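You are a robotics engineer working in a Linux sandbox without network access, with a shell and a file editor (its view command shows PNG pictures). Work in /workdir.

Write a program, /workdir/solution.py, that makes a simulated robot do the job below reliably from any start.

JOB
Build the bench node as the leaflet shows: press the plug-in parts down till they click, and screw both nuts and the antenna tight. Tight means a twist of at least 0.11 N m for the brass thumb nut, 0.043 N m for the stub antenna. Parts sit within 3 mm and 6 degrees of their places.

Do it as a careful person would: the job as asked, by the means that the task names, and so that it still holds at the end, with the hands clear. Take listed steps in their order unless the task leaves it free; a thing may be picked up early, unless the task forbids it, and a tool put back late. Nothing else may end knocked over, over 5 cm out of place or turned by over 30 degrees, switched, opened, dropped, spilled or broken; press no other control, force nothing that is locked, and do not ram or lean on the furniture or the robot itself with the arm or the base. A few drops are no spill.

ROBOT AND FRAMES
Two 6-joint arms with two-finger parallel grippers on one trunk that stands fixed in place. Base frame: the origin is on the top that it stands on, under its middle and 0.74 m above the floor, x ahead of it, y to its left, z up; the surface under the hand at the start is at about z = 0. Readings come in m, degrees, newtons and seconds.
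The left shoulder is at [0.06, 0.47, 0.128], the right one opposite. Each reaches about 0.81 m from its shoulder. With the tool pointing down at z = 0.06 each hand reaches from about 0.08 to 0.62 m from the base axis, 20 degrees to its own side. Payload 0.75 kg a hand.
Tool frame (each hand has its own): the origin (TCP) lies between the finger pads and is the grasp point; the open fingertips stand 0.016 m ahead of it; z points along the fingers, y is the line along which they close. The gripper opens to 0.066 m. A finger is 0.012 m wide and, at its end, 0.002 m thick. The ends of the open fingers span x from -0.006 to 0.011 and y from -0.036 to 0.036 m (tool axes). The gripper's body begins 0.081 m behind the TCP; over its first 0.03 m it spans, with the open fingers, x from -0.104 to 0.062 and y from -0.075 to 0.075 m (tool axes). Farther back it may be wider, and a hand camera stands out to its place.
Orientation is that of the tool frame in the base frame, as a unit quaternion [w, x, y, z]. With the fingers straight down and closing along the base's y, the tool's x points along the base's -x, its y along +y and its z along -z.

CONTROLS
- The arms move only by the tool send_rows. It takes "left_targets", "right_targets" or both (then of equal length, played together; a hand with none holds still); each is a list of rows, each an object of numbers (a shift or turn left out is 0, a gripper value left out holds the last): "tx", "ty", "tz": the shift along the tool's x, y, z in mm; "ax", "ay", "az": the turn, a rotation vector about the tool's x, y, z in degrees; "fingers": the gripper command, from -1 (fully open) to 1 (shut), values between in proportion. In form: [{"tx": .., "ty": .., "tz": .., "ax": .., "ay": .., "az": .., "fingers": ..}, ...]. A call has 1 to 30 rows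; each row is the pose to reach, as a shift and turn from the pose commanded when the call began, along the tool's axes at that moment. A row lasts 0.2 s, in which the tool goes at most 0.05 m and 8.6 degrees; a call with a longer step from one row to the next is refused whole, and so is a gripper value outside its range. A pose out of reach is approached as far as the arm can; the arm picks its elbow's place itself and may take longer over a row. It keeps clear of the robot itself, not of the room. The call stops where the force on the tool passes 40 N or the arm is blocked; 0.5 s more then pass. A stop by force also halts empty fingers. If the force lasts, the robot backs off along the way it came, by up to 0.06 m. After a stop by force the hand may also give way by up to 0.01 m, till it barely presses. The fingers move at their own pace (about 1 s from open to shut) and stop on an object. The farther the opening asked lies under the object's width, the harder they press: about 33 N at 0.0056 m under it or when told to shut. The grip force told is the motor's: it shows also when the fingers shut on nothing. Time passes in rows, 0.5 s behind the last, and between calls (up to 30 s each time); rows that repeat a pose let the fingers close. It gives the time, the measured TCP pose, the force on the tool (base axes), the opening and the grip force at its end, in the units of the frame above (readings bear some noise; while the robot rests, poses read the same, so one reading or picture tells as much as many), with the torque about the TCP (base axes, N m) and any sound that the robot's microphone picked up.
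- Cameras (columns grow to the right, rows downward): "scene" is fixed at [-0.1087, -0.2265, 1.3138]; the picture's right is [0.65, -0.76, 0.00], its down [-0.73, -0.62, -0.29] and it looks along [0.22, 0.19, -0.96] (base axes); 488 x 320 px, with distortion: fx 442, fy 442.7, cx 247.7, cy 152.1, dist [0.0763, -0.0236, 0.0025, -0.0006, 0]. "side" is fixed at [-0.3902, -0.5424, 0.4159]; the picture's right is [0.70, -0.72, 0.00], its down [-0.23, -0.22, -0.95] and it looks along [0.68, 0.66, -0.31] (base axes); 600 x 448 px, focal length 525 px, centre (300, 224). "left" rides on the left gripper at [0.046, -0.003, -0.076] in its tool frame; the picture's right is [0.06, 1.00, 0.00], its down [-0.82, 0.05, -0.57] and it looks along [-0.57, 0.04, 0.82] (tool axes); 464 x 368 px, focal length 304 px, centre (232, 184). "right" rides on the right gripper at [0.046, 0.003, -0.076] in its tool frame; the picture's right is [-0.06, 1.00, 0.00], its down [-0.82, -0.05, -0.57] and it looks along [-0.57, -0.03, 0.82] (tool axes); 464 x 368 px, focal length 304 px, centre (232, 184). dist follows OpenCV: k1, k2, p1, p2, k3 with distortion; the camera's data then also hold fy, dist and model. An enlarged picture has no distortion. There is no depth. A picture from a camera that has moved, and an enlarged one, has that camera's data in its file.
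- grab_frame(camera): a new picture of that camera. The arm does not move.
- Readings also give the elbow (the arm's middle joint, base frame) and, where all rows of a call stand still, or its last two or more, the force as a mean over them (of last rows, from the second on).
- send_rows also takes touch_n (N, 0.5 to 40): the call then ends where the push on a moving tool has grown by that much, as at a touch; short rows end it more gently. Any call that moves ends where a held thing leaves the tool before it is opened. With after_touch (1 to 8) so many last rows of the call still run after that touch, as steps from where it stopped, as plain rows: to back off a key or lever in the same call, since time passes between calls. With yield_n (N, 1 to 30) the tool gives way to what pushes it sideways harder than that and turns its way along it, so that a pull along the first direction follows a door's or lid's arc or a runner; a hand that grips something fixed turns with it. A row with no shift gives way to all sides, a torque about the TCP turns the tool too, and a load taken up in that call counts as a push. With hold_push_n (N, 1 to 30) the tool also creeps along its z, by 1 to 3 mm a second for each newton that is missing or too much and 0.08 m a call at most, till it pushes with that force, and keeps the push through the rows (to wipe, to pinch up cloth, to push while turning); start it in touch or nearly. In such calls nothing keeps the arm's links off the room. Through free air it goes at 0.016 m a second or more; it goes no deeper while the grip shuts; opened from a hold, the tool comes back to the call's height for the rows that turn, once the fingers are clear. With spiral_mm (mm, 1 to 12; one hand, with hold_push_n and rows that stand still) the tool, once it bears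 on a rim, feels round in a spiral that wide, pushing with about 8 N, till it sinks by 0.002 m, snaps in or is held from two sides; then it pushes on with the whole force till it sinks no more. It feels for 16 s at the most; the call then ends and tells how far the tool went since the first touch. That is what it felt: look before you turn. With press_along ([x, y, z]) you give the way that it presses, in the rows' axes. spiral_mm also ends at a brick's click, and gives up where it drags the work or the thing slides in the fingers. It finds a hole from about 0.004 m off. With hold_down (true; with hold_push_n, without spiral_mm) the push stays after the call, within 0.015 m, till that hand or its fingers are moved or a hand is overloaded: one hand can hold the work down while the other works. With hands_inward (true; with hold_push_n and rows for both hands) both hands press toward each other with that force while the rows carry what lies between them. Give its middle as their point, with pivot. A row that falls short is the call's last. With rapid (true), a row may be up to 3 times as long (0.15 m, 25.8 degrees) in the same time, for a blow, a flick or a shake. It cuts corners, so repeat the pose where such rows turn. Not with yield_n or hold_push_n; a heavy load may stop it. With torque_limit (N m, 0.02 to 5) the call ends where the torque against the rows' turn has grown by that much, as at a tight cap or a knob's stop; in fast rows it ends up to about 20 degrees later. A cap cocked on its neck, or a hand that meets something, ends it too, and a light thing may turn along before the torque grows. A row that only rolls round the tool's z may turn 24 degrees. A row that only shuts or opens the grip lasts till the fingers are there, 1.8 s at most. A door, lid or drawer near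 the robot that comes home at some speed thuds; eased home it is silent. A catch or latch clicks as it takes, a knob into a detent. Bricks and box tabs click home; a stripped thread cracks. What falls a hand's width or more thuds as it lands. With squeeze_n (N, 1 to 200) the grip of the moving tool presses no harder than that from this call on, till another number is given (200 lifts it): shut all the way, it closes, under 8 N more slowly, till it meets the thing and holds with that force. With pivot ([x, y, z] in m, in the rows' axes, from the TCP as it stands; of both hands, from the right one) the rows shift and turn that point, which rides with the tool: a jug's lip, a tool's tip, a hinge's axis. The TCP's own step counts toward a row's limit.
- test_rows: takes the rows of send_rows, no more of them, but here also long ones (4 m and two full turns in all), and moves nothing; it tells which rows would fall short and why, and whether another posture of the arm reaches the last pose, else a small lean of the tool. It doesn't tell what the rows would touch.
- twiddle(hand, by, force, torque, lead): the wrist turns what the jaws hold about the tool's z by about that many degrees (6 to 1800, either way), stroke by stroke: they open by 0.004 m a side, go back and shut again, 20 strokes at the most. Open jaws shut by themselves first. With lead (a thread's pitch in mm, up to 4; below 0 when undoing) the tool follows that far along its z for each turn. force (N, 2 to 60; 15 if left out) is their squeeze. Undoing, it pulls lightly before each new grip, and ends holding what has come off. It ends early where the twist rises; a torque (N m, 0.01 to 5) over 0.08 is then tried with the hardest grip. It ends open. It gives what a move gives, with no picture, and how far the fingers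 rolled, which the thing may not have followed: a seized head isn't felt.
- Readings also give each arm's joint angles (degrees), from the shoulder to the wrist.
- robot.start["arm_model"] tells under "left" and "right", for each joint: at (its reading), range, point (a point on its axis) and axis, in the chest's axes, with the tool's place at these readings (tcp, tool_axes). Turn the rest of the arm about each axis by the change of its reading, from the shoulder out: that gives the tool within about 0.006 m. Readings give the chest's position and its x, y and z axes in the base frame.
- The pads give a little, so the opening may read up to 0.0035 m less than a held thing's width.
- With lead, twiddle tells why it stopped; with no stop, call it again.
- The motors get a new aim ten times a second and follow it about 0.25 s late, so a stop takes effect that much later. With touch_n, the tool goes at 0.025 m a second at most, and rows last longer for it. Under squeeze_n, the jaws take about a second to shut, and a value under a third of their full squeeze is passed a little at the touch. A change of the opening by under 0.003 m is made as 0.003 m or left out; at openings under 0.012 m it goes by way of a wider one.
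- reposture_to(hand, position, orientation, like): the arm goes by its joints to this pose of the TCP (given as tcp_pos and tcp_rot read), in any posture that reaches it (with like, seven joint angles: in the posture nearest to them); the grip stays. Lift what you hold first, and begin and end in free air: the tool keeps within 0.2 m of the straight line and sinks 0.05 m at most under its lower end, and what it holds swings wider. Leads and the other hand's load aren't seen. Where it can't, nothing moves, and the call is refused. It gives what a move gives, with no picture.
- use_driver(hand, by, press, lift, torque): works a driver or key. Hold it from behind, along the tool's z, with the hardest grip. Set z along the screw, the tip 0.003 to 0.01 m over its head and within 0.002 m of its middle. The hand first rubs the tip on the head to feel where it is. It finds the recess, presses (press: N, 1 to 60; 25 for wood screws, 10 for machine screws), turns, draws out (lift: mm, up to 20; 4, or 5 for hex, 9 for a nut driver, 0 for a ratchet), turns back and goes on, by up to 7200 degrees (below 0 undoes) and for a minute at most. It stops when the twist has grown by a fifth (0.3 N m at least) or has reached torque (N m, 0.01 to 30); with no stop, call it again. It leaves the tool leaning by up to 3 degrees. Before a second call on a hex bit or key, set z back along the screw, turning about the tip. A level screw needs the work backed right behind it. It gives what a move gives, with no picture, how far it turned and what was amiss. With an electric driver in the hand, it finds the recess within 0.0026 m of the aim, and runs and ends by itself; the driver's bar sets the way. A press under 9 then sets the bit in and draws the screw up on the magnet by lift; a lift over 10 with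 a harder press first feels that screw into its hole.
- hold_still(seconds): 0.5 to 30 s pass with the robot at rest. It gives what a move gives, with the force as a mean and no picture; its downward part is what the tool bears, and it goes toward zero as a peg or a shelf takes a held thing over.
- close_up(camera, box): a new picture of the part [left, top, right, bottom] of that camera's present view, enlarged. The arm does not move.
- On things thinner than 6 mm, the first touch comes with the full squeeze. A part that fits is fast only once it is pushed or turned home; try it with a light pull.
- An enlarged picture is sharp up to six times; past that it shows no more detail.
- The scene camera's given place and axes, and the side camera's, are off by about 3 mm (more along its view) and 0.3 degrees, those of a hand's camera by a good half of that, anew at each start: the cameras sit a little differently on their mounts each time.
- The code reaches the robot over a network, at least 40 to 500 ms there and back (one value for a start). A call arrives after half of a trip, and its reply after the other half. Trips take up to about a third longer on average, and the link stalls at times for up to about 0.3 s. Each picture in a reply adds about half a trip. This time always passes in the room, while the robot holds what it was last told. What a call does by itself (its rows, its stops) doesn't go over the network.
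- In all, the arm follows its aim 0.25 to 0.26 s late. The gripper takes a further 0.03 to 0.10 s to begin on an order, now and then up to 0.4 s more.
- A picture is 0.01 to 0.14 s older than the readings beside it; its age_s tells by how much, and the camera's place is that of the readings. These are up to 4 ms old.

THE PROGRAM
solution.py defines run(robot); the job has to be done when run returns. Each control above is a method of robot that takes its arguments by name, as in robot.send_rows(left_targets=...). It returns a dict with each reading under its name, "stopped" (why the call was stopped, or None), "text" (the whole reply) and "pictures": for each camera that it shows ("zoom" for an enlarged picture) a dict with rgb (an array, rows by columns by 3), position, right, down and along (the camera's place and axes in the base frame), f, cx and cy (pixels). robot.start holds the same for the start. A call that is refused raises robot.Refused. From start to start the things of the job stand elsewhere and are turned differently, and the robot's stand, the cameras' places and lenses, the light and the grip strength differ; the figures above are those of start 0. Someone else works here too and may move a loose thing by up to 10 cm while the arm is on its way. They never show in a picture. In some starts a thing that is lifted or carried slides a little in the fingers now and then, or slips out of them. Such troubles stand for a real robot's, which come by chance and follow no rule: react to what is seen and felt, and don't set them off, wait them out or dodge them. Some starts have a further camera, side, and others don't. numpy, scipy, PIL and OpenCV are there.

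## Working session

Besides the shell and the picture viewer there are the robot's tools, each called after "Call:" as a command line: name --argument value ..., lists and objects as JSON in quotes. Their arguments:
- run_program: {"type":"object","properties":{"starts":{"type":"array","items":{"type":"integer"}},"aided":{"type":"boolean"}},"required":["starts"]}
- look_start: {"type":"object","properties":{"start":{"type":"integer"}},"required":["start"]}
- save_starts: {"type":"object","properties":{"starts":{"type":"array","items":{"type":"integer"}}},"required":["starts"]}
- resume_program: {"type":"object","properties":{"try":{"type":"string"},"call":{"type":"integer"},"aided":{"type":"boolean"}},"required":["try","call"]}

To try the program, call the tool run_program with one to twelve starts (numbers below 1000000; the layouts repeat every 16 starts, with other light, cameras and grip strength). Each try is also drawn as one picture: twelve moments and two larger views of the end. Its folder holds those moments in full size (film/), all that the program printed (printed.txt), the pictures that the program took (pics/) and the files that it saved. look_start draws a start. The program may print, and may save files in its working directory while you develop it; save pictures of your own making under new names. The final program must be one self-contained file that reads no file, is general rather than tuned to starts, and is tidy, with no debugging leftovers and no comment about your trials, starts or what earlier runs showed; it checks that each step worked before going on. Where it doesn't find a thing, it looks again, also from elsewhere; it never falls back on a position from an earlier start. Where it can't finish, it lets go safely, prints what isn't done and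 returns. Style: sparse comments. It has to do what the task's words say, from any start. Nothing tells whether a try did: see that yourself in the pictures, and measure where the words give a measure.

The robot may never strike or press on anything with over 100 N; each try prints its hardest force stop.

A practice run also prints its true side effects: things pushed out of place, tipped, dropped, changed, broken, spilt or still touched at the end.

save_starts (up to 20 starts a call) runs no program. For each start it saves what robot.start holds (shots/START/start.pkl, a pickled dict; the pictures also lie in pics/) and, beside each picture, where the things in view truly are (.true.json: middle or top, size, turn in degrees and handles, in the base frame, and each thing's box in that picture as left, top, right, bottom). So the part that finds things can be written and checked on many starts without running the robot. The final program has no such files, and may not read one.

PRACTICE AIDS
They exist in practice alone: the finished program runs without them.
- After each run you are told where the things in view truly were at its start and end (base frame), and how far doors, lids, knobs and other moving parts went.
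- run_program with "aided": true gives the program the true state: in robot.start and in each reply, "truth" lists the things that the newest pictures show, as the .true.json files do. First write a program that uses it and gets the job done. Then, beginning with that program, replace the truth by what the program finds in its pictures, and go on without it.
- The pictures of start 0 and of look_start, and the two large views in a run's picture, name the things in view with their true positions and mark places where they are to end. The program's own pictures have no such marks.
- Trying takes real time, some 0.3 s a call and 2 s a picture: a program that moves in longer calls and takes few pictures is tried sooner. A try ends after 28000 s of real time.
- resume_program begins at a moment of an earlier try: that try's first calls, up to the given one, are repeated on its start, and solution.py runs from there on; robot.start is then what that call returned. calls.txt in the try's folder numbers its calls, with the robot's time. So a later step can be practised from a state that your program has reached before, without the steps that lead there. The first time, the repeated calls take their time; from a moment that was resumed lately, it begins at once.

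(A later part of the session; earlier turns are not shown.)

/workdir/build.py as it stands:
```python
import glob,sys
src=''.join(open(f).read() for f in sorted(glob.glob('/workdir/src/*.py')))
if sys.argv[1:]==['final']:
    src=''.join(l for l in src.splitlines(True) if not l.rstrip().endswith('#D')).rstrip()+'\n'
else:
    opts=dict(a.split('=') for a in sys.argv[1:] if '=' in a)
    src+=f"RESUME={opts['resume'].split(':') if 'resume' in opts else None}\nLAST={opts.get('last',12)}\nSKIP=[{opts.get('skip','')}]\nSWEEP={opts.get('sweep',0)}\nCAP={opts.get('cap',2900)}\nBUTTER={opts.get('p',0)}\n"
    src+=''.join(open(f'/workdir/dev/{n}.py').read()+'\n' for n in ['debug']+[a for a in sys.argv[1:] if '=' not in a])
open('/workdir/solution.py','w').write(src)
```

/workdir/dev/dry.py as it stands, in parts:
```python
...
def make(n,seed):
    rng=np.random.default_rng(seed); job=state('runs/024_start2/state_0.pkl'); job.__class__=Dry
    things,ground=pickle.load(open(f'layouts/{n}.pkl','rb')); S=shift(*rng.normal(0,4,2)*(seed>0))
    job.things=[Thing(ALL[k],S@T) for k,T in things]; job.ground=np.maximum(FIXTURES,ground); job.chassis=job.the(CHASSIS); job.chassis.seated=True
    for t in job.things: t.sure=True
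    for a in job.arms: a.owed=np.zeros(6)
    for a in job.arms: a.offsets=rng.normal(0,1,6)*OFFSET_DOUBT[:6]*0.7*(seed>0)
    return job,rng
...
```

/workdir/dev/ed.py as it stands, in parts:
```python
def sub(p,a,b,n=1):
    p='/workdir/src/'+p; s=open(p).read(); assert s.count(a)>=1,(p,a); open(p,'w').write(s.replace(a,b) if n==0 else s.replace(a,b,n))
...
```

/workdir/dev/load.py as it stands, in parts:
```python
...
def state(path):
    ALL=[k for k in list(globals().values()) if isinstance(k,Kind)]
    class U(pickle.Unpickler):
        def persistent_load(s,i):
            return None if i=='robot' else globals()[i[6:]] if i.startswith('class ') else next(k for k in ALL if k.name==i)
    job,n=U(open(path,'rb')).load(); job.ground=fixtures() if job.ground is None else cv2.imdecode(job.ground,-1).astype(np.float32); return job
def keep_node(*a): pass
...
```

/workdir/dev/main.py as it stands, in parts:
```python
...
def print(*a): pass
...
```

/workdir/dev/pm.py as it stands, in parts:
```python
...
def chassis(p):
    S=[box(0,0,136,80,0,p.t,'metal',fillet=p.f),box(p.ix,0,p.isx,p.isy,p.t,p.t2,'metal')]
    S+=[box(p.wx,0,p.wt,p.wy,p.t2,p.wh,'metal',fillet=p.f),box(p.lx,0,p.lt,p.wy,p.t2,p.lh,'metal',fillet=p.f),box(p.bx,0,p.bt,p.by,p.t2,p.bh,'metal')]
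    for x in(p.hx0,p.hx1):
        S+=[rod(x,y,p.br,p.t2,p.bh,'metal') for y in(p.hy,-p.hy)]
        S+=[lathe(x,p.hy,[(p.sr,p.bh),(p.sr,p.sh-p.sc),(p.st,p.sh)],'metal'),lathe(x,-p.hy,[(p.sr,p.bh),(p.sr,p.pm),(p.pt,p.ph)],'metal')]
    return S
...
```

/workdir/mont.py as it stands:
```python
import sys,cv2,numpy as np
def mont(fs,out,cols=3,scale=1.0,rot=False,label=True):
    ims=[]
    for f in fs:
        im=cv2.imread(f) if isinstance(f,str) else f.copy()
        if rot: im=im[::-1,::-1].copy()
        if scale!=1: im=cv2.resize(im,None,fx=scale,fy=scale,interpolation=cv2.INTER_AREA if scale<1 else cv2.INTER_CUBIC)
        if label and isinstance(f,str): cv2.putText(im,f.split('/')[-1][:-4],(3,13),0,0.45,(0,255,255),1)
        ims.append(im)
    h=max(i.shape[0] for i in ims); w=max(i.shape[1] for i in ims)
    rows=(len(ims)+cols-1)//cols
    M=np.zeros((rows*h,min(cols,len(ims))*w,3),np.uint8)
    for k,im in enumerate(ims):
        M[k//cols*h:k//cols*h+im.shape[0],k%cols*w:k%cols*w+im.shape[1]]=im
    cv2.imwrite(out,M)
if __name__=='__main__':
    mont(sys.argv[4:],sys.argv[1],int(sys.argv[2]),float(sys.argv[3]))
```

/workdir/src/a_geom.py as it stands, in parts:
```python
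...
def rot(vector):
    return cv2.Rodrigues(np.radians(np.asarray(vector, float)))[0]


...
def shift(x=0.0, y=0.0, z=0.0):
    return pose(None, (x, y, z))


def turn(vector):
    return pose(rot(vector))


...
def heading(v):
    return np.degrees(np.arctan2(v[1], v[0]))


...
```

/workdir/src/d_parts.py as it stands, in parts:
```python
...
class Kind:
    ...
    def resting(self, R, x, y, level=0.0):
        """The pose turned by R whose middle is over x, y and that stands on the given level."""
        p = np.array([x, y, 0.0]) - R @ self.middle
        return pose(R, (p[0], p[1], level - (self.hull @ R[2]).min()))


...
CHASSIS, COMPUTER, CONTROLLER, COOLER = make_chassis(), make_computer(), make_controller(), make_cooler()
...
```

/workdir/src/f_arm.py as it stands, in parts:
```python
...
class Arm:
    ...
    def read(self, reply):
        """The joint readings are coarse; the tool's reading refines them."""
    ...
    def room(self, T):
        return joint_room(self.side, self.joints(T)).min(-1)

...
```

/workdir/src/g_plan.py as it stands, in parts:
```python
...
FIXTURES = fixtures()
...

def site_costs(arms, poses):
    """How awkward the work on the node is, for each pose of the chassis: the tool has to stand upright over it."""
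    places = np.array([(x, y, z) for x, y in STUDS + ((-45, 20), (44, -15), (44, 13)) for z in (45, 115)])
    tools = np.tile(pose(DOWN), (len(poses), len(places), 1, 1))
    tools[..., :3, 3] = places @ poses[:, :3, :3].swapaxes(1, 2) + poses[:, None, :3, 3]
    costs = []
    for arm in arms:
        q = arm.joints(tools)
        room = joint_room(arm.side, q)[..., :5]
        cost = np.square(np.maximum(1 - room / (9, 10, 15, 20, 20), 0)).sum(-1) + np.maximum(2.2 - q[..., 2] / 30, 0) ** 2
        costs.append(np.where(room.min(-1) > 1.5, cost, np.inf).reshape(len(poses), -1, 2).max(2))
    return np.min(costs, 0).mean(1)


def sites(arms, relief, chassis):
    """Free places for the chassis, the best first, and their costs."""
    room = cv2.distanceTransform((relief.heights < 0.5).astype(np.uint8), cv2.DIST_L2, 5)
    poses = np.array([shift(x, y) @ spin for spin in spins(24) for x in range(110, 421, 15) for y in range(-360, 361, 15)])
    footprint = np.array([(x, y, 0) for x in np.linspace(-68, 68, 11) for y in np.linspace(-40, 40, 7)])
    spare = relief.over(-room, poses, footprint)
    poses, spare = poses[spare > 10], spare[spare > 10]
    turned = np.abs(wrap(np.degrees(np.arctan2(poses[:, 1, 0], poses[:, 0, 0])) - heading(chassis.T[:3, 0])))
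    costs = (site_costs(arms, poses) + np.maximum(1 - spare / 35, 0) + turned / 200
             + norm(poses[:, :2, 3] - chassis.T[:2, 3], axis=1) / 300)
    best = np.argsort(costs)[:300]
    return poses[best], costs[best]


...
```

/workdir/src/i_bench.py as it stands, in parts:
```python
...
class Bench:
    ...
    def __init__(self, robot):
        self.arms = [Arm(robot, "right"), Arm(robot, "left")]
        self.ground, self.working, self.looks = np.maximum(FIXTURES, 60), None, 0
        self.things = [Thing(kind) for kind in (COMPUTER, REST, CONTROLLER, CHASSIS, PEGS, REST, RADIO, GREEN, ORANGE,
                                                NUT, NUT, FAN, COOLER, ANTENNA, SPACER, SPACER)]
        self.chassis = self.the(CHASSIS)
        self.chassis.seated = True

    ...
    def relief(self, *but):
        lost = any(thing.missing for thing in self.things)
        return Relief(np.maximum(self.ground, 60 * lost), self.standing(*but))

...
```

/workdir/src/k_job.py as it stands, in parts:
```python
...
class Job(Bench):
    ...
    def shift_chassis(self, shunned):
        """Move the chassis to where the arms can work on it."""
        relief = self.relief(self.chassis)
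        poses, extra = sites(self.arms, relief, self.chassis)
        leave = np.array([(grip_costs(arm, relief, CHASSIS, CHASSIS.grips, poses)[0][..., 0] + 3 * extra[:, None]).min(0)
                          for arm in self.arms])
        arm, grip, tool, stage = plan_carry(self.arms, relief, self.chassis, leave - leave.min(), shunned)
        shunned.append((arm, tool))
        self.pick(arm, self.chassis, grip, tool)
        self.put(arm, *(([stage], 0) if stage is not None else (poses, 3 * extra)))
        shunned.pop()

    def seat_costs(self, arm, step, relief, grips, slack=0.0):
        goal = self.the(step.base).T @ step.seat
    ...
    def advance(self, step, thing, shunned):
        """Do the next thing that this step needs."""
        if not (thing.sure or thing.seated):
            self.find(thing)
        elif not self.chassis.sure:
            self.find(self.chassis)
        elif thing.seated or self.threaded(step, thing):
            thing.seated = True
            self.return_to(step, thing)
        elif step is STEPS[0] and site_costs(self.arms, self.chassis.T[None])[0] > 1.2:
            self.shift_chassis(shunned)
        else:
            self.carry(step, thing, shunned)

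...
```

```bash
cd /workdir && cat dev/dry.py; ls runs/032_start60/pics/*.png | wc -l; ls runs/032_start60/pics | grep png | tr '\n' ' ' | cut -c1-1800; python3 build.py main cap=760
```

```text
import sys,time
exec(open('/workdir/dev/load.py').read())
ALL={k.name:k for k in list(globals().values()) if isinstance(k,Kind)}
LOG=[]
def note(*a): LOG.append(a)
def print_(*a): __builtins__.print(*a)
class DryFit:
    def __init__(s,job,arm,step,thing,tool): s.a=job,arm,step,thing,tool
    def insert(s):
        job,arm,step,thing,tool=s.a
        job.travel(arm,shift(z=step.depth+20)@tool); arm.q=arm.joints(tool@shift(z=-BACK)); arm.load=None
        thing.T=job.the(step.base).T@step.seat; thing.seated=thing.fast=True
Fitting=DryFit
def dry_follow(arm,path,*a,**k): arm.q=path[-1]
Arm.follow=dry_follow
class Dry(Job):
    def pick(s,arm,thing,grip,tool):
        s.travel(arm,tool@shift(z=-BACK)); arm.load,arm.hold,arm.width=thing,inv(tool)@thing.T,grip.width-1; arm.q=arm.joints(shift(z=LIFT)@tool)
    def put(s,arm,poses,extra=0.0):
        thing=arm.load
        costs,tools=grip_costs(arm,s.relief(),thing.kind,[arm.grip],poses,slack=2.0); costs=costs+np.reshape(extra,(-1,1,1))
        if not np.isfinite(costs.min()): raise Trouble('cannot put')
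        tool=tools.reshape(-1,4,4)[costs.argmin()]; s.travel(arm,shift(z=LIFT)@tool); thing.T=tool@arm.hold; arm.load=None; arm.width=WIDEST; arm.q=arm.joints(tool@shift(z=-BACK))
    def nudge(s,thing):
        plan=plan_nudge(s.arms,s.relief(),s.relief(*(s.aboard() if thing is s.chassis else [thing])),thing)
        if plan is None and thing is s.chassis: raise Trouble('no room')
        if plan is None: return s.nudge(s.chassis)
        arm,tool,way=plan; s.travel(arm,tool@shift(z=-BACK)); s.place(thing,shift(*way*44)@thing.T); LOG.append(('drag',))
    def check_node(s,*a): return True
    def find(s,t): t.sure=True
def adv(job,step,thing,sh):
    try: job.advance(step,thing,sh)
    except NoGrip as e: job.nudge(e.thing)
def make(n,seed):
    rng=np.random.default_rng(seed); job=state('runs/024_start2/state_0.pkl'); job.__class__=Dry
    things,ground=pickle.load(open(f'layouts/{n}.pkl','rb')); S=shift(*rng.normal(0,4,2)*(seed>0))
    job.things=[Thing(ALL[k],S@T) for k,T in things]; job.ground=np.maximum(FIXTURES,ground); job.chassis=job.the(CHASSIS); job.chassis.seated=True
    for t in job.things: t.sure=True
    for a in job.arms: a.owed=np.zeros(6)
    for a in job.arms: a.offsets=rng.normal(0,1,6)*OFFSET_DOUBT[:6]*0.7*(seed>0)
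    return job,rng
if __name__=='__main__':
  for arg in sys.argv[1:]:
    n,seed=map(int,arg.split(':')); job,rng=make(n,seed); out=[]; t0=time.time()
    for step in STEPS:
        thing=next(t for t in job.things if t.kind is step.kind and not t.fast); LOG.clear(); sh=[]
        try:
            for k in range(7):
                adv(job,step,thing,sh)
                if thing.fast: break
            else: raise Trouble('loops')
            pl=[l for l in LOG if l[0]=='plan']
            out.append(f"{step.kind.name[:4]}:"+''.join(l[2][0].upper() if l[1]=='chassis' else l[2][0] for l in pl)+f"{max(l[6] for l in pl):.1f}/{pl[-1][7]:.1f}")
        except Trouble as e:
            out.append(f'{step.kind.name[:4]}:FAIL({e}) at {thing.middle.round()}')
            for a in job.arms: a.load=None
            thing.T=job.the(step.base).T@step.seat; thing.seated=thing.fast=True
    print(arg,f'{time.time()-t0:.0f}s',job.chassis.T[:2,3].round(),' '.join(out),flush=True)
197
000_left.png 000_right.png 000_scene.png 000_side.png 007_zoom.png 008_zoom.png 009_zoom.png 010_zoom.png 013_zoom.png 014_zoom.png 015_zoom.png 016_zoom.png 020_zoom.png 021_zoom.png 022_zoom.png 024_zoom.png 027_zoom.png 028_zoom.png 033_zoom.png 036_zoom.png 039_zoom.png 043_zoom.png 046_zoom.png 051_zoom.png 052_zoom.png 055_zoom.png 059_zoom.png 062_zoom.png 065_zoom.png 067_zoom.png 070_zoom.png 071_zoom.png 072_zoom.png 073_zoom.png 075_zoom.png 076_zoom.png 077_zoom.png 079_zoom.png 083_zoom.png 084_zoom.png 085_zoom.png 086_zoom.png 088_zoom.png 089_zoom.png 090_zoom.png 091_zoom.png 095_zoom.png 096_zoom.png 097_zoom.png 098_zoom.png 101_zoom.png 102_zoom.png 103_zoom.png 104_zoom.png 108_zoom.png 109_zoom.png 110_zoom.png 111_zoom.png 113_zoom.png 114_zoom.png 115_zoom.png 116_zoom.png 119_zoom.png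 121_zoom.png 124_zoom.png 126_zoom.png 128_zoom.png 140_zoom.png 142_zoom.png 145_zoom.png 151_zoom.png 154_zoom.png 163_zoom.png 165_zoom.png 167_zoom.png 177_zoom.png 179_zoom.png 182_zoom.png 183_zoom.png 184_zoom.png 185_zoom.png 187_zoom.png 188_zoom.png 189_zoom.png 190_zoom.png 192_zoom.png 195_zoom.png 197_zoom.png 204_zoom.png 207_zoom.png 214_zoom.png 216_zoom.png 219_zoom.png 225_zoom.png 227_zoom.png 235_zoom.png 237_zoom.png 239_zoom.png 246_zoom.png 248_zoom.png 256_zoom.png 258_zoom.png 261_zoom.png 267_zoom.png 269_zoom.png 278_zoom.png 280_zoom.png 282_zoom.png 288_zoom.png 291_zoom.png 298_zoom.png 300_zoom.png 302_zoom.png 309_zoom.png 311_zoom.png 318_zoom.png 320_zoom.png 322_zoom.png 329_zoom.png 331_zoom.png 339_zoom.png 342_zoom.png 344_zoom.png 350_zoom.png 352_zoom.png 359_zoom.png 362_zoom.png 364_zoom.png 371_zoom.png 373_zoom.png 382_zoom.png 384_zoom.png 386_zoom.png 392_zoom.png 394_zoom.png 402_zoom.png 404_zoom.png 406_zoom.png 412_
```

Call:
run_program --starts '[60]'

```text
start 60: the program ran to its end; ended at 761 s after 352 calls; force stops 0; side effects: nd control is still touched; picture: runs/033_start60/film.png
truly, at the start (base frame, m): node chassis middle [0.111, -0.254, 0.021], turned 0.0 degrees; computer board middle [0.244, -0.219, 0.031], turned -70.0 degrees; controller board middle [0.404, 0.042, 0.008], turned 143.0 degrees; nylon spacer middle [0.036, -0.11, 0.01], turned -48.0 degrees; nylon spacer middle [0.398, -0.365, 0.01], turned -159.0 degrees; chip cooler middle [0.262, -0.121, 0.008], turned 133.0 degrees; brass thumb nut middle [0.406, -0.163, 0.008], turned -82.0 degrees; brass thumb nut middle [0.402, -0.236, 0.008], turned 100.0 degrees; four-pole plug middle [0.295, -0.399,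 0.006], turned 26.0 degrees; three-pole plug middle [0.298, -0.03, 0.006], turned 177.0 degrees; radio module middle [0.362, -0.228, 0.01], turned 83.0 degrees; clip-in fan middle [0.212, -0.459, 0.01], turned -174.0 degrees; stub antenna middle [0.349, -0.44, 0.033], turned 91.0 degrees; card cage leaflet middle [0.609, 0.53, 0.133], turned -90.0 degrees; peg block middle [0.347, -0.362, 0.008], turned -89.0 degrees; purple fuse carrier middle [0.33, 0.32, 0.013], turned -99.0 degrees
truly, at the end (base frame, m): node chassis middle [0.219, -0.003, 0.021], turned 75.0 degrees; computer board middle [0.22, -0.003, 0.021], turned 75.0 degrees; controller board middle [0.219, -0.003, 0.032], turned 75.0 degrees; nylon spacer middle [0.229, -0.052, 0.024], turned 97.0 degrees; nylon spacer middle [0.245, 0.004, 0.024], turned -87.0 degrees; chip cooler middle [0.217, -0.019, 0.024], turned -105.0 degrees; brass thumb nut middle [0.406, -0.163, 0.008], turned -82.0 degrees; brass thumb nut middle [0.402, -0.236, 0.008], turned 100.0 degrees; four-pole plug middle [0.295, -0.399, 0.006], turned 26.0 degrees; three-pole plug middle [0.298, -0.03, 0.006], turned 177.0 degrees; radio module middle [0.362, -0.228, 0.01], turned 83.0 degrees; clip-in fan middle [0.212, -0.459, 0.01], turned -174.0 degrees; stub antenna middle [0.349, -0.44, 0.033], turned 91.0 degrees; board rest middle [0.336, -0.12, 0.011], turned -90.0 degrees; board rest middle [0.242, -0.214, 0.011], turned -70.0 degrees; knurled nut middle [0.235, 0.196, 0.019], turned 90.0 degrees
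```

```bash
cd /workdir && P=runs/032_start60/pics; python3 mont.py /tmp/a.jpg 5 0.55 $(for n in 119 121 124 126 128 140 142 145 151 154 163 165 167 177 179 192 195 197 204 207; do echo $P/${n}_zoom.png; done); sed -n 117,215p runs/032_start60/calls.txt | awk '{printf "%s:%s:%s ", $1,$2,substr($4,1,1)}'; echo; cat $P/140_zoom.json; ls runs/032_start60/film; grep -E "chassis|TROUBLE" runs/033_start60/log.txt | head -20 | cut -c1-200
```

```text
117:277.3:s 118:279.9:s 119:282.2:s 120:283.8:s 121:286.7:s 122:287.1:c 123:291.8:s 124:292.2:c 125:295.3:s 126:297.7:s 127:299.8:s 128:301.8:s 129:303.1:s 130:306.1:s 131:307.8:s 132:308.2:c 133:312.8:s 134:313.2:c 135:315.8:s 136:316.3:c 137:319.5:s 138:322.1:s 139:324.0:s 140:326.4:s 141:327.7:s 142:330.8:s 143:331.9:s 144:335.7:s 145:336.1:c 146:340.1:s 147:340.5:c 148:346.3:s 149:346.8:c 150:347.4:c 151:348.1:c 152:348.7:c 153:351.4:s 154:351.8:c 155:352.5:c 156:353.1:c 157:353.8:c 158:361.0:s 159:361.4:c 160:368.4:s 161:368.8:c 162:371.7:s 163:372.2:c 164:374.8:s 165:377.1:s 166:379.1:s 167:381.4:s 168:383.1:s 169:386.1:s 170:386.5:c 171:389.3:s 172:389.8:c 173:392.7:s 174:395.2:s 175:397.1:s 176:398.5:s 177:401.4:s 178:403.1:s 179:403.6:c 180:406.6:s 181:407.0:c 182:409.9:s 183:410.4:c 184:412.9:s 185:415.5:s 186:417.8:s 187:419.4:s 188:422.3:s 189:422.7:c 190:425.4:s 191:425.8:c 192:428.8:s 193:431.1:s 194:433.1:s 195:434.4:s 196:437.4:s 197:439.1:s 198:439.5:c 199:442.5:s 200:442.9:c 201:445.8:s 202:446.3:c 203:448.9:s 204:451.4:s 205:453.8:s 206:455.1:s 207:458.1:s 208:458.5:c 209:461.1:s 210:461.5:c 211:464.6:s 212:467.0:s 213:468.9:s 214:470.9:s 215:472.2:s 
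{"position": [0.1137, -0.1831, 0.3038], "right": [-0.6651, 0.7058, -0.2441], "down": [0.731, 0.6821, -0.0193], "along": [0.1528, -0.1913, -0.9695], "f": 452.5, "cx": 236.1, "cy": 274.2, "age_s": 0.032}00_0s.png
01_41s.png
02_84s.png
03_123s.png
04_176s.png
05_292s.png
06_368s.png
07_510s.png
08_703s.png
09_868s.png
10_1020s.png
11_1174s.png
[98 195s c24] found chassis 1.40 [ 110.49 -254.84   21.05]
[105 250s c63] plan chassis right final True cost 1.17 1.00 lean 0.04 w 4.60
[107 256s c64] #19 check chassis sup 0.83 len 696 d [-0.47  0.15 -0.25] [0.01 0.01 0.08]
[109 260s c64] #20 check chassis sup 0.79 len 503 d [-0.01  0.4   0.07] [-0.08  0.1  -0.02]
[114 271s c64] gripped chassis 3.90 4.60 33.20 force [-1.02 -1.64  1.95] moved [0.76 2.28 1.14]
[116 274s c65] #21 hold chassis sup 0.68 len 389 d [ 0.37 -0.08 -0.04] [0.08 0.37 0.06]
[118 280s c65] #22 hold chassis sup 0.61 len 389 d [-0.25 -0.04  0.04] [ 0.04 -0.11 -0.04]
[125 294s c66] #23 check chassis sup 0.81 len 700 d [ 0.35 -0.55 -2.68] [-0.41 -0.37 -0.2 ]
```

View /tmp/a.jpg

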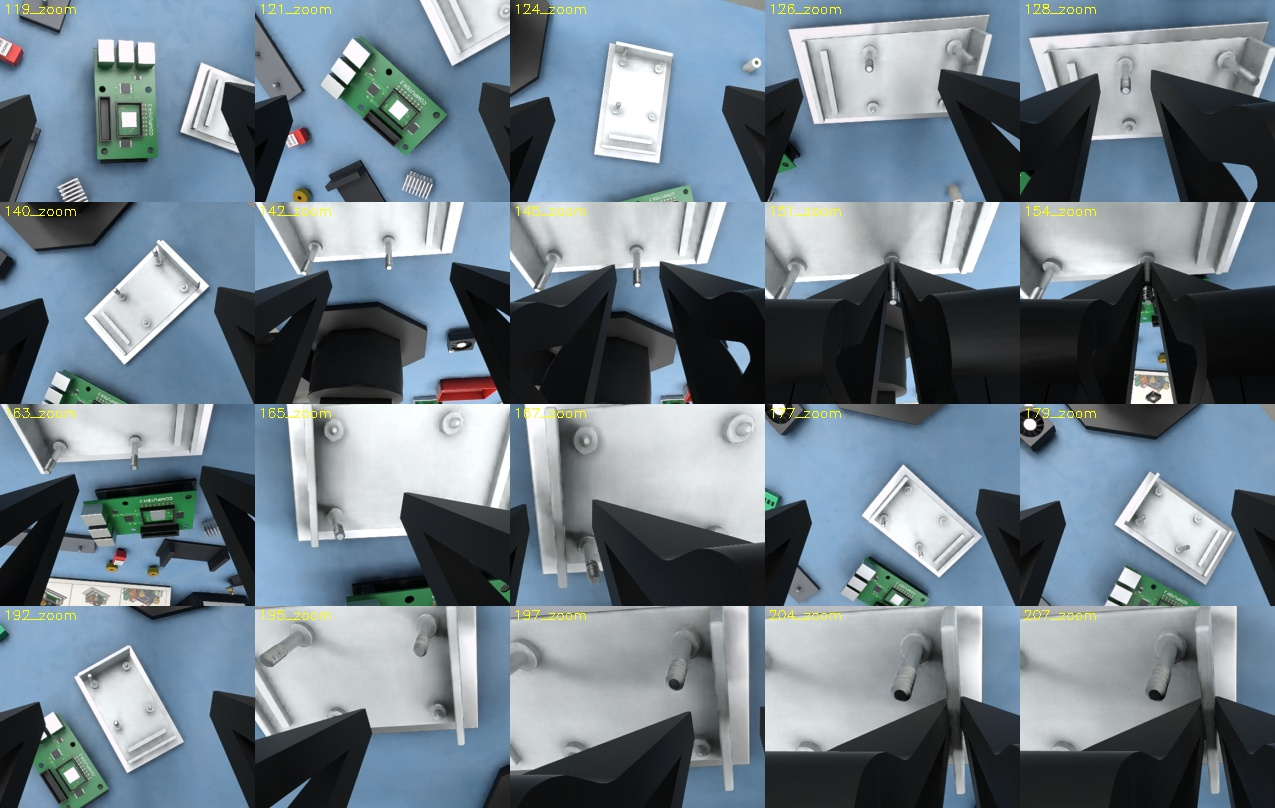

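```bash
cd /workdir && cat > /tmp/t1.py <<'E'
exec(open('/workdir/dev/dry.py').read().split("if __name__")[0])
job0=state('runs/033_start60/state_0.pkl')
print([a.offsets for a in job0.arms])
for x,y,yaw in ((111,-254,0),(150,-255,60),(156,-257,105),(160,-257,100)):
    job=state('runs/033_start60/state_0.pkl'); job.__class__=Dry
    for t in job.things: t.sure=True
    job.chassis.T=CHASSIS.resting(rot(Z*yaw),x,y)
    for k in range(5):
        c=site_costs(job.arms,job.chassis.T[None])[0]
        print(job.chassis.T[:2,3].round(),round(heading(job.chassis.T[:3,0])),'site cost',round(c,2))
        if c<=1.2: break
        poses,extra=sites(job.arms,job.relief(job.chassis),job.chassis)
        sc=site_costs(job.arms,poses)
        print('   best sites',[(tuple(p[:2,3].round()),round(heading(p[:3,0])),round(e,2),round(s,2)) for p,e,s in list(zip(poses,extra,sc))[:4]], 'share<0.9',(sc<0.9).mean())
        job.shift_chassis([])
    print()
E
python3 /tmp/t1.py
```

```text
[array([ 1.  ,  0.22, -0.05, -1.38, -0.3 , -2.22]), array([-1.07,  0.46, -0.34,  2.56, -0.05,  0.25])]
[ 111. -254.] 0 site cost inf
   best sites [((np.float64(215.0), np.float64(0.0)), 75, np.float64(1.39), np.float64(0.1)), ((np.float64(215.0), np.float64(0.0)), 60, np.float64(1.4), np.float64(0.15)), ((np.float64(155.0), np.float64(-255.0)), 105, np.float64(1.41), np.float64(0.32)), ((np.float64(200.0), np.float64(-15.0)), 75, np.float64(1.43), np.float64(0.21))] share<0.9 1.0
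[215.   0.] 75 site cost 0.1

[ 150. -255.] 60 site cost inf
   best sites [((np.float64(155.0), np.float64(-255.0)), 105, np.float64(0.98), np.float64(0.32)), ((np.float64(215.0), np.float64(0.0)), 75, np.float64(1.05), np.float64(0.1)), ((np.float64(215.0), np.float64(0.0)), 60, np.float64(1.07), np.float64(0.15)), ((np.float64(155.0), np.float64(-240.0)), 105, np.float64(1.08), np.float64(0.28))] share<0.9 1.0
[ 155. -255.] 105 site cost 0.32

[ 156. -257.] 105 site cost inf
   best sites [((np.float64(155.0), np.float64(-255.0)), 105, np.float64(0.75), np.float64(0.32)), ((np.float64(155.0), np.float64(-240.0)), 105, np.float64(0.86), np.float64(0.28)), ((np.float64(170.0), np.float64(-270.0)), 120, np.float64(1.03), np.float64(0.23)), ((np.float64(200.0), np.float64(0.0)), 105, np.float64(1.09), np.float64(0.21))] share<0.9 1.0
[ 155. -255.] 105 site cost 0.32

[ 160. -257.] 100 site cost inf
   best sites [((np.float64(155.0), np.float64(-255.0)), 105, np.float64(0.78), np.float64(0.32)), ((np.float64(155.0), np.float64(-240.0)), 105, np.float64(0.89), np.float64(0.28)), ((np.float64(170.0), np.float64(-270.0)), 120, np.float64(1.04), np.float64(0.23)), ((np.float64(215.0), np.float64(0.0)), 75, np.float64(1.1), np.float64(0.1))] share<0.9 1.0
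[ 155. -255.] 105 site cost 0.32
```

```bash
cd /workdir && cat dev/ed.py | head -20; python3 - <<'E'
exec(open('/workdir/dev/ed.py').read())
sub('g_plan.py','def site_costs(arms, poses):\n    """How awkward the work on the node is, for each pose of the chassis: the tool has to stand upright over it."""',
 'def site_costs(arms, poses, margin):\n    """How awkward the work on the node is, for each pose of the chassis.\n\n    The tool has to stand upright over it, with each joint farther than margin from its limit."""')
sub('g_plan.py','np.where(room.min(-1) > 1.5, cost, np.inf)','np.where(room.min(-1) > margin, cost, np.inf)')
sub('g_plan.py','costs = (site_costs(arms, poses) + np','costs = (site_costs(arms, poses, 5) + np')
sub('k_job.py','site_costs(self.arms, self.chassis.T[None])[0] > 1.2:','site_costs(self.arms, self.chassis.T[None], 1.5)[0] > 1.2 + 0.4 * self.shifts:')
sub('k_job.py','''(poses, 3 * extra)))
        shunned.pop()
''','''(poses, 3 * extra)))
        shunned.pop()
        self.shifts += stage is None
''')
sub('i_bench.py','self.ground, self.working, self.looks = np.maximum(FIXTURES, 60), None, 0','self.ground, self.working, self.looks, self.shifts = np.maximum(FIXTURES, 60), None, 0, 0')
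E
grep -rn "site_costs" src dev/*.py | cut -c1-160; sed -i 's/job.ground=fixtures() if job.ground is None/job.shifts=0; job.ground=fixtures() if job.ground is None/' dev/load.py
cat > /tmp/t2.py <<'E'
exec(open('/workdir/dev/dry.py').read().split("if __name__")[0])
for n in map(int,sys.argv[1:]):
  for seed in range(1,7):
    job,rng=make(n,seed); out=[]
    try:
      for k in range(6):
        c=site_costs(job.arms,job.chassis.T[None],1.5)[0]
        out.append(f"({job.chassis.T[0,3]:.0f},{job.chassis.T[1,3]:.0f},{heading(job.chassis.T[:3,0]):.0f}) {c:.2f}")
        if c<=1.2+0.4*job.shifts: break
        job.shift_chassis([]); job.chassis.T=shift(*rng.normal(0,2.5,2))@job.chassis.T@turn(Z*rng.normal(0,2))
    except Trouble as e: out.append('FAIL '+str(e))
    if len(out)>1 or seed==1: print(n,seed,' -> '.join(out),flush=True)
E
nproc; for g in "0 1 2 3" "4 5 6 7" "8 9 10 11" "12 13 14 15"; do OMP_NUM_THREADS=1 python3 /tmp/t2.py $g > "/tmp/t2_${g// /_}.txt" 2>&1 & done; wait; cat /tmp/t2_*.txt
```

```text
def sub(p,a,b,n=1):
    p='/workdir/src/'+p; s=open(p).read(); assert s.count(a)>=1,(p,a); open(p,'w').write(s.replace(a,b) if n==0 else s.replace(a,b,n))
def between(p,a,b,new):
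    p='/workdir/src/'+p; s=open(p).read(); i=s.index(a); j=s.index(b,i+1) if b else len(s); open(p,'w').write(s[:i]+new+s[j:])
src/g_plan.py:172:def site_costs(arms, poses, margin):
src/g_plan.py:196:    costs = (site_costs(arms, poses, 5) + np.maximum(1 - spare / 35, 0) + turned / 200
src/k_job.py:182:        elif step is STEPS[0] and site_costs(self.arms, self.chassis.T[None], 1.5)[0] > 1.2 + 0.4 * self.shifts:
2
0 1 (194,266,27) 0.06
1 1 (258,-93,98) 0.00
2 1 (257,-30,-100) 0.01
3 1 (171,-158,-84) inf -> (199,-179,-90) 0.03
3 2 (170,-163,-84) inf -> (216,-165,-89) 0.02
3 3 (178,-171,-84) inf -> (197,-181,-89) 0.03
3 4 (167,-162,-84) inf -> (196,-159,-94) 0.02
3 5 (166,-166,-84) inf -> (201,-184,-90) 0.03
3 6 (174,-154,-84) inf -> (229,-162,-87) 0.03
12 1 (113,-251,0) inf -> (229,76,-75) 0.06
12 2 (112,-257,0) inf -> (246,60,-59) 0.02
12 3 (120,-265,0) inf -> (227,59,-59) 0.06
12 4 (109,-255,0) inf -> (226,66,-64) 0.02
12 5 (108,-260,0) inf -> (246,56,-60) 0.04
12 6 (116,-247,0) inf -> (244,78,-57) 0.01
13 1 (133,-75,-176) inf -> (274,-299,-180) 0.02
13 2 (132,-80,-176) inf -> (276,-315,-179) 0.04
13 3 (139,-89,-176) inf -> (287,-316,-179) 0.04
13 4 (129,-79,-176) inf -> (286,-309,176) 0.03
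13 5 (128,-84,-176) inf -> (291,-319,180) 0.02
13 6 (135,-71,-176) inf -> (274,-297,-177) 0.02
14 1 (212,-82,66) 0.07
15 1 (150,-96,176) inf -> (259,-29,165) 0.07
15 2 (149,-102,176) inf -> (276,-30,166) 0.05
15 3 (157,-110,176) inf -> (257,-46,-179) 0.04
15 4 (146,-100,176) inf -> (241,-24,161) 0.09
15 5 (145,-105,176) inf -> (261,-49,165) 0.05
15 6 (153,-93,176) inf -> (379,-357,-162) 0.00
4 1 (227,-74,-179) 0.16
4 6 (230,-70,-179) inf -> (244,-57,93) 0.06
5 1 (225,-31,-95) 0.14
6 1 (215,-130,166) 0.12
6 6 (218,-126,166) inf -> (229,-117,93) 0.05
7 1 (184,-118,-163) inf -> (214,-119,-120) 0.03
7 2 (184,-123,-163) inf -> (216,-120,-119) 0.04
7 3 (191,-131,-163) inf -> (212,-136,-134) 0.03
7 4 (180,-122,-163) inf -> (196,-129,-124) 0.06
7 5 (180,-126,-163) inf -> (201,-154,-120) 0.06
7 6 (187,-114,-163) inf -> (229,-117,-117) 0.07
8 1 (232,-86,-94) 0.03
9 1 (268,-45,-89) 0.01
10 1 (395,-316,109) 0.00
11 1 (77,-196,-101) inf -> (244,91,-165) 0.06
11 2 (77,-201,-101) inf -> (246,90,-164) 0.05
11 3 (84,-209,-101) inf -> (242,74,-164) 0.05
11 4 (74,-200,-101) inf -> (241,96,-169) 0.01
11 5 (73,-205,-101) inf -> (261,86,-165) 0.02
11 6 (80,-192,-101) inf -> (244,93,-162) 0.06
```

```bash
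cd /workdir && P=runs/032_start68/pics; ls $P | grep png | sed 's/_zoom.png//' | tr '\n' ' ' | cut -c1-700; echo; python3 mont.py /tmp/a.jpg 6 0.45 $(ls $P/*_zoom.png | awk -F/ '{n=substr($4,1,3)+0; if(n>=112 && n<=290) print}' | head -48)
```

```text
000_left.png 000_right.png 000_scene.png 000_side.png 006 007 008 009 014 015 018 024 027 031 034 038 039 044 050 053 055 059 062 063 064 065 067 068 069 070 075 076 077 078 080 081 082 084 087 088 089 090 093 094 095 096 1000 1008 100 1015 101 1022 102 103 105 106 107 108 111 113 118 121 123 134 136 138 147 156 167 168 173 175 180 182 188 192 199 203 205 208 211 218 222 224 230 241 242 244 246 248 258 261 262 265 266 271 272 283 285 287 294 296 297 300 301 306 307 315 316 323 324 332 333 335 337 339 345 349 350 353 354 363 364 370 371 379 380 382 384 386 394 399 407 409 411 413 416 422 424 426 438 444 454 456 458 460 467 469 470 473 474 480 481 488 496 503 511 520 530 537 546 548 550 557 55
```

View /tmp/a.jpg

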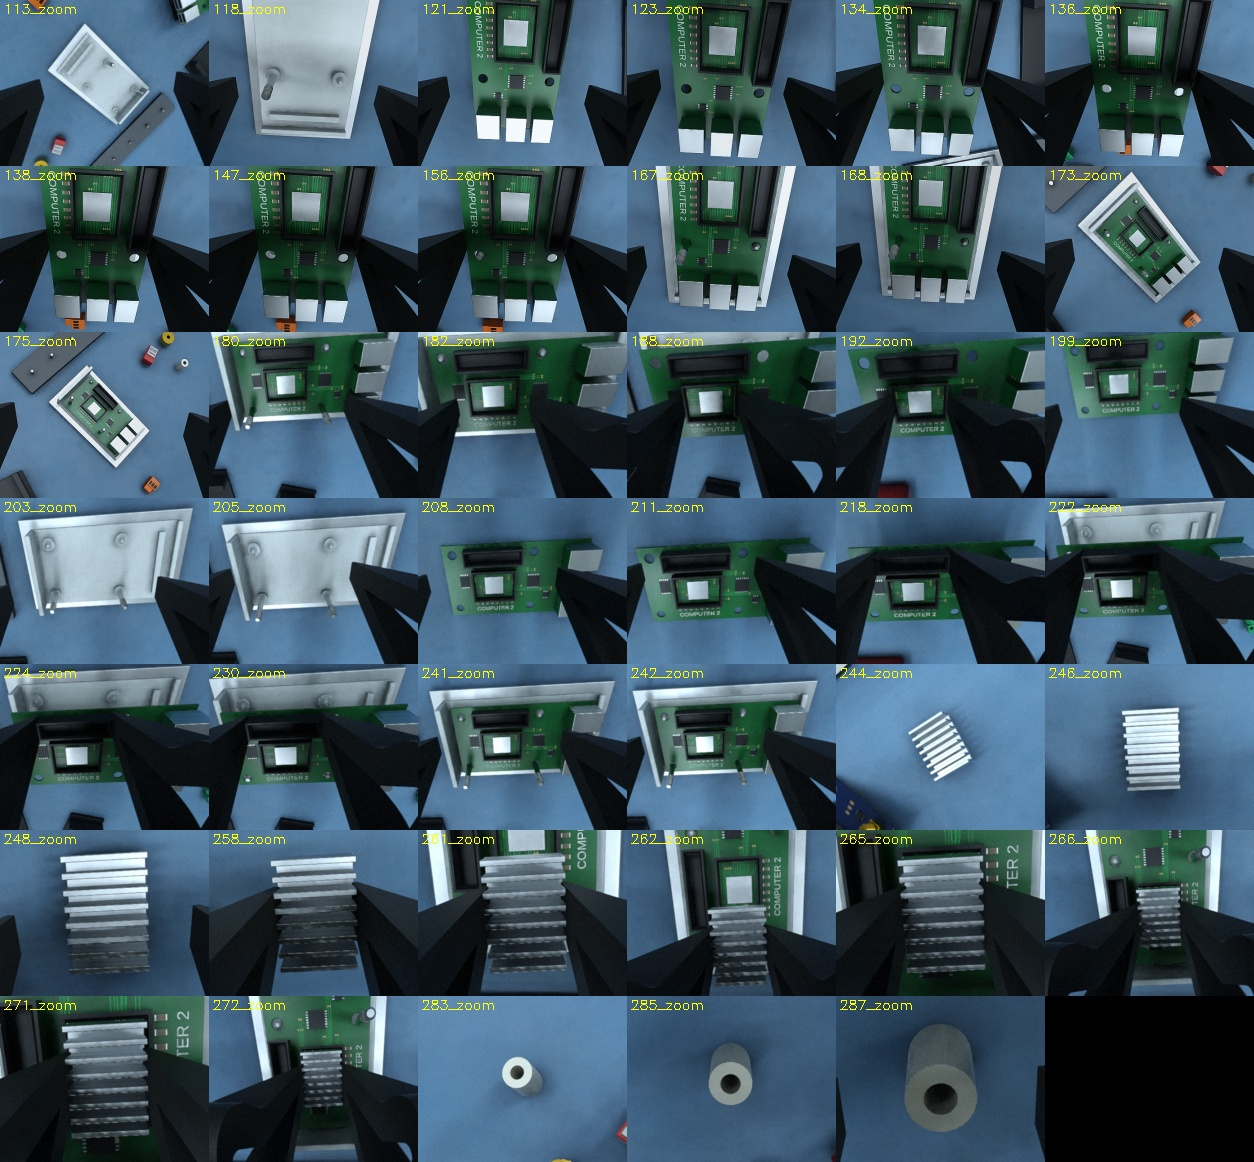

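```bash
cd /workdir && python3 build.py final && python3 -c "import ast;ast.parse(open('solution.py').read())" && diff old/solution_032.py solution.py
```

```text
1286,1287c1286,1289
< def site_costs(arms, poses):
<     """How awkward the work on the node is, for each pose of the chassis: the tool has to stand upright over it."""
---
> def site_costs(arms, poses, margin):
>     """How awkward the work on the node is, for each pose of the chassis.
> 
>     The tool has to stand upright over it, with each joint farther than margin from its limit."""
1296c1298
<         costs.append(np.where(room.min(-1) > 1.5, cost, np.inf).reshape(len(poses), -1, 2).max(2))
---
>         costs.append(np.where(room.min(-1) > margin, cost, np.inf).reshape(len(poses), -1, 2).max(2))
1308c1310
<     costs = (site_costs(arms, poses) + np.maximum(1 - spare / 35, 0) + turned / 200
---
>     costs = (site_costs(arms, poses, 5) + np.maximum(1 - spare / 35, 0) + turned / 200
1555c1557
<         self.ground, self.working, self.looks = np.maximum(FIXTURES, 60), None, 0
---
>         self.ground, self.working, self.looks, self.shifts = np.maximum(FIXTURES, 60), None, 0, 0
2076a2079
>         self.shifts += stage is None
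2142c2145
<         elif step is STEPS[0] and site_costs(self.arms, self.chassis.T[None])[0] > 1.2:
---
>         elif step is STEPS[0] and site_costs(self.arms, self.chassis.T[None], 1.5)[0] > 1.2 + 0.4 * self.shifts:
```

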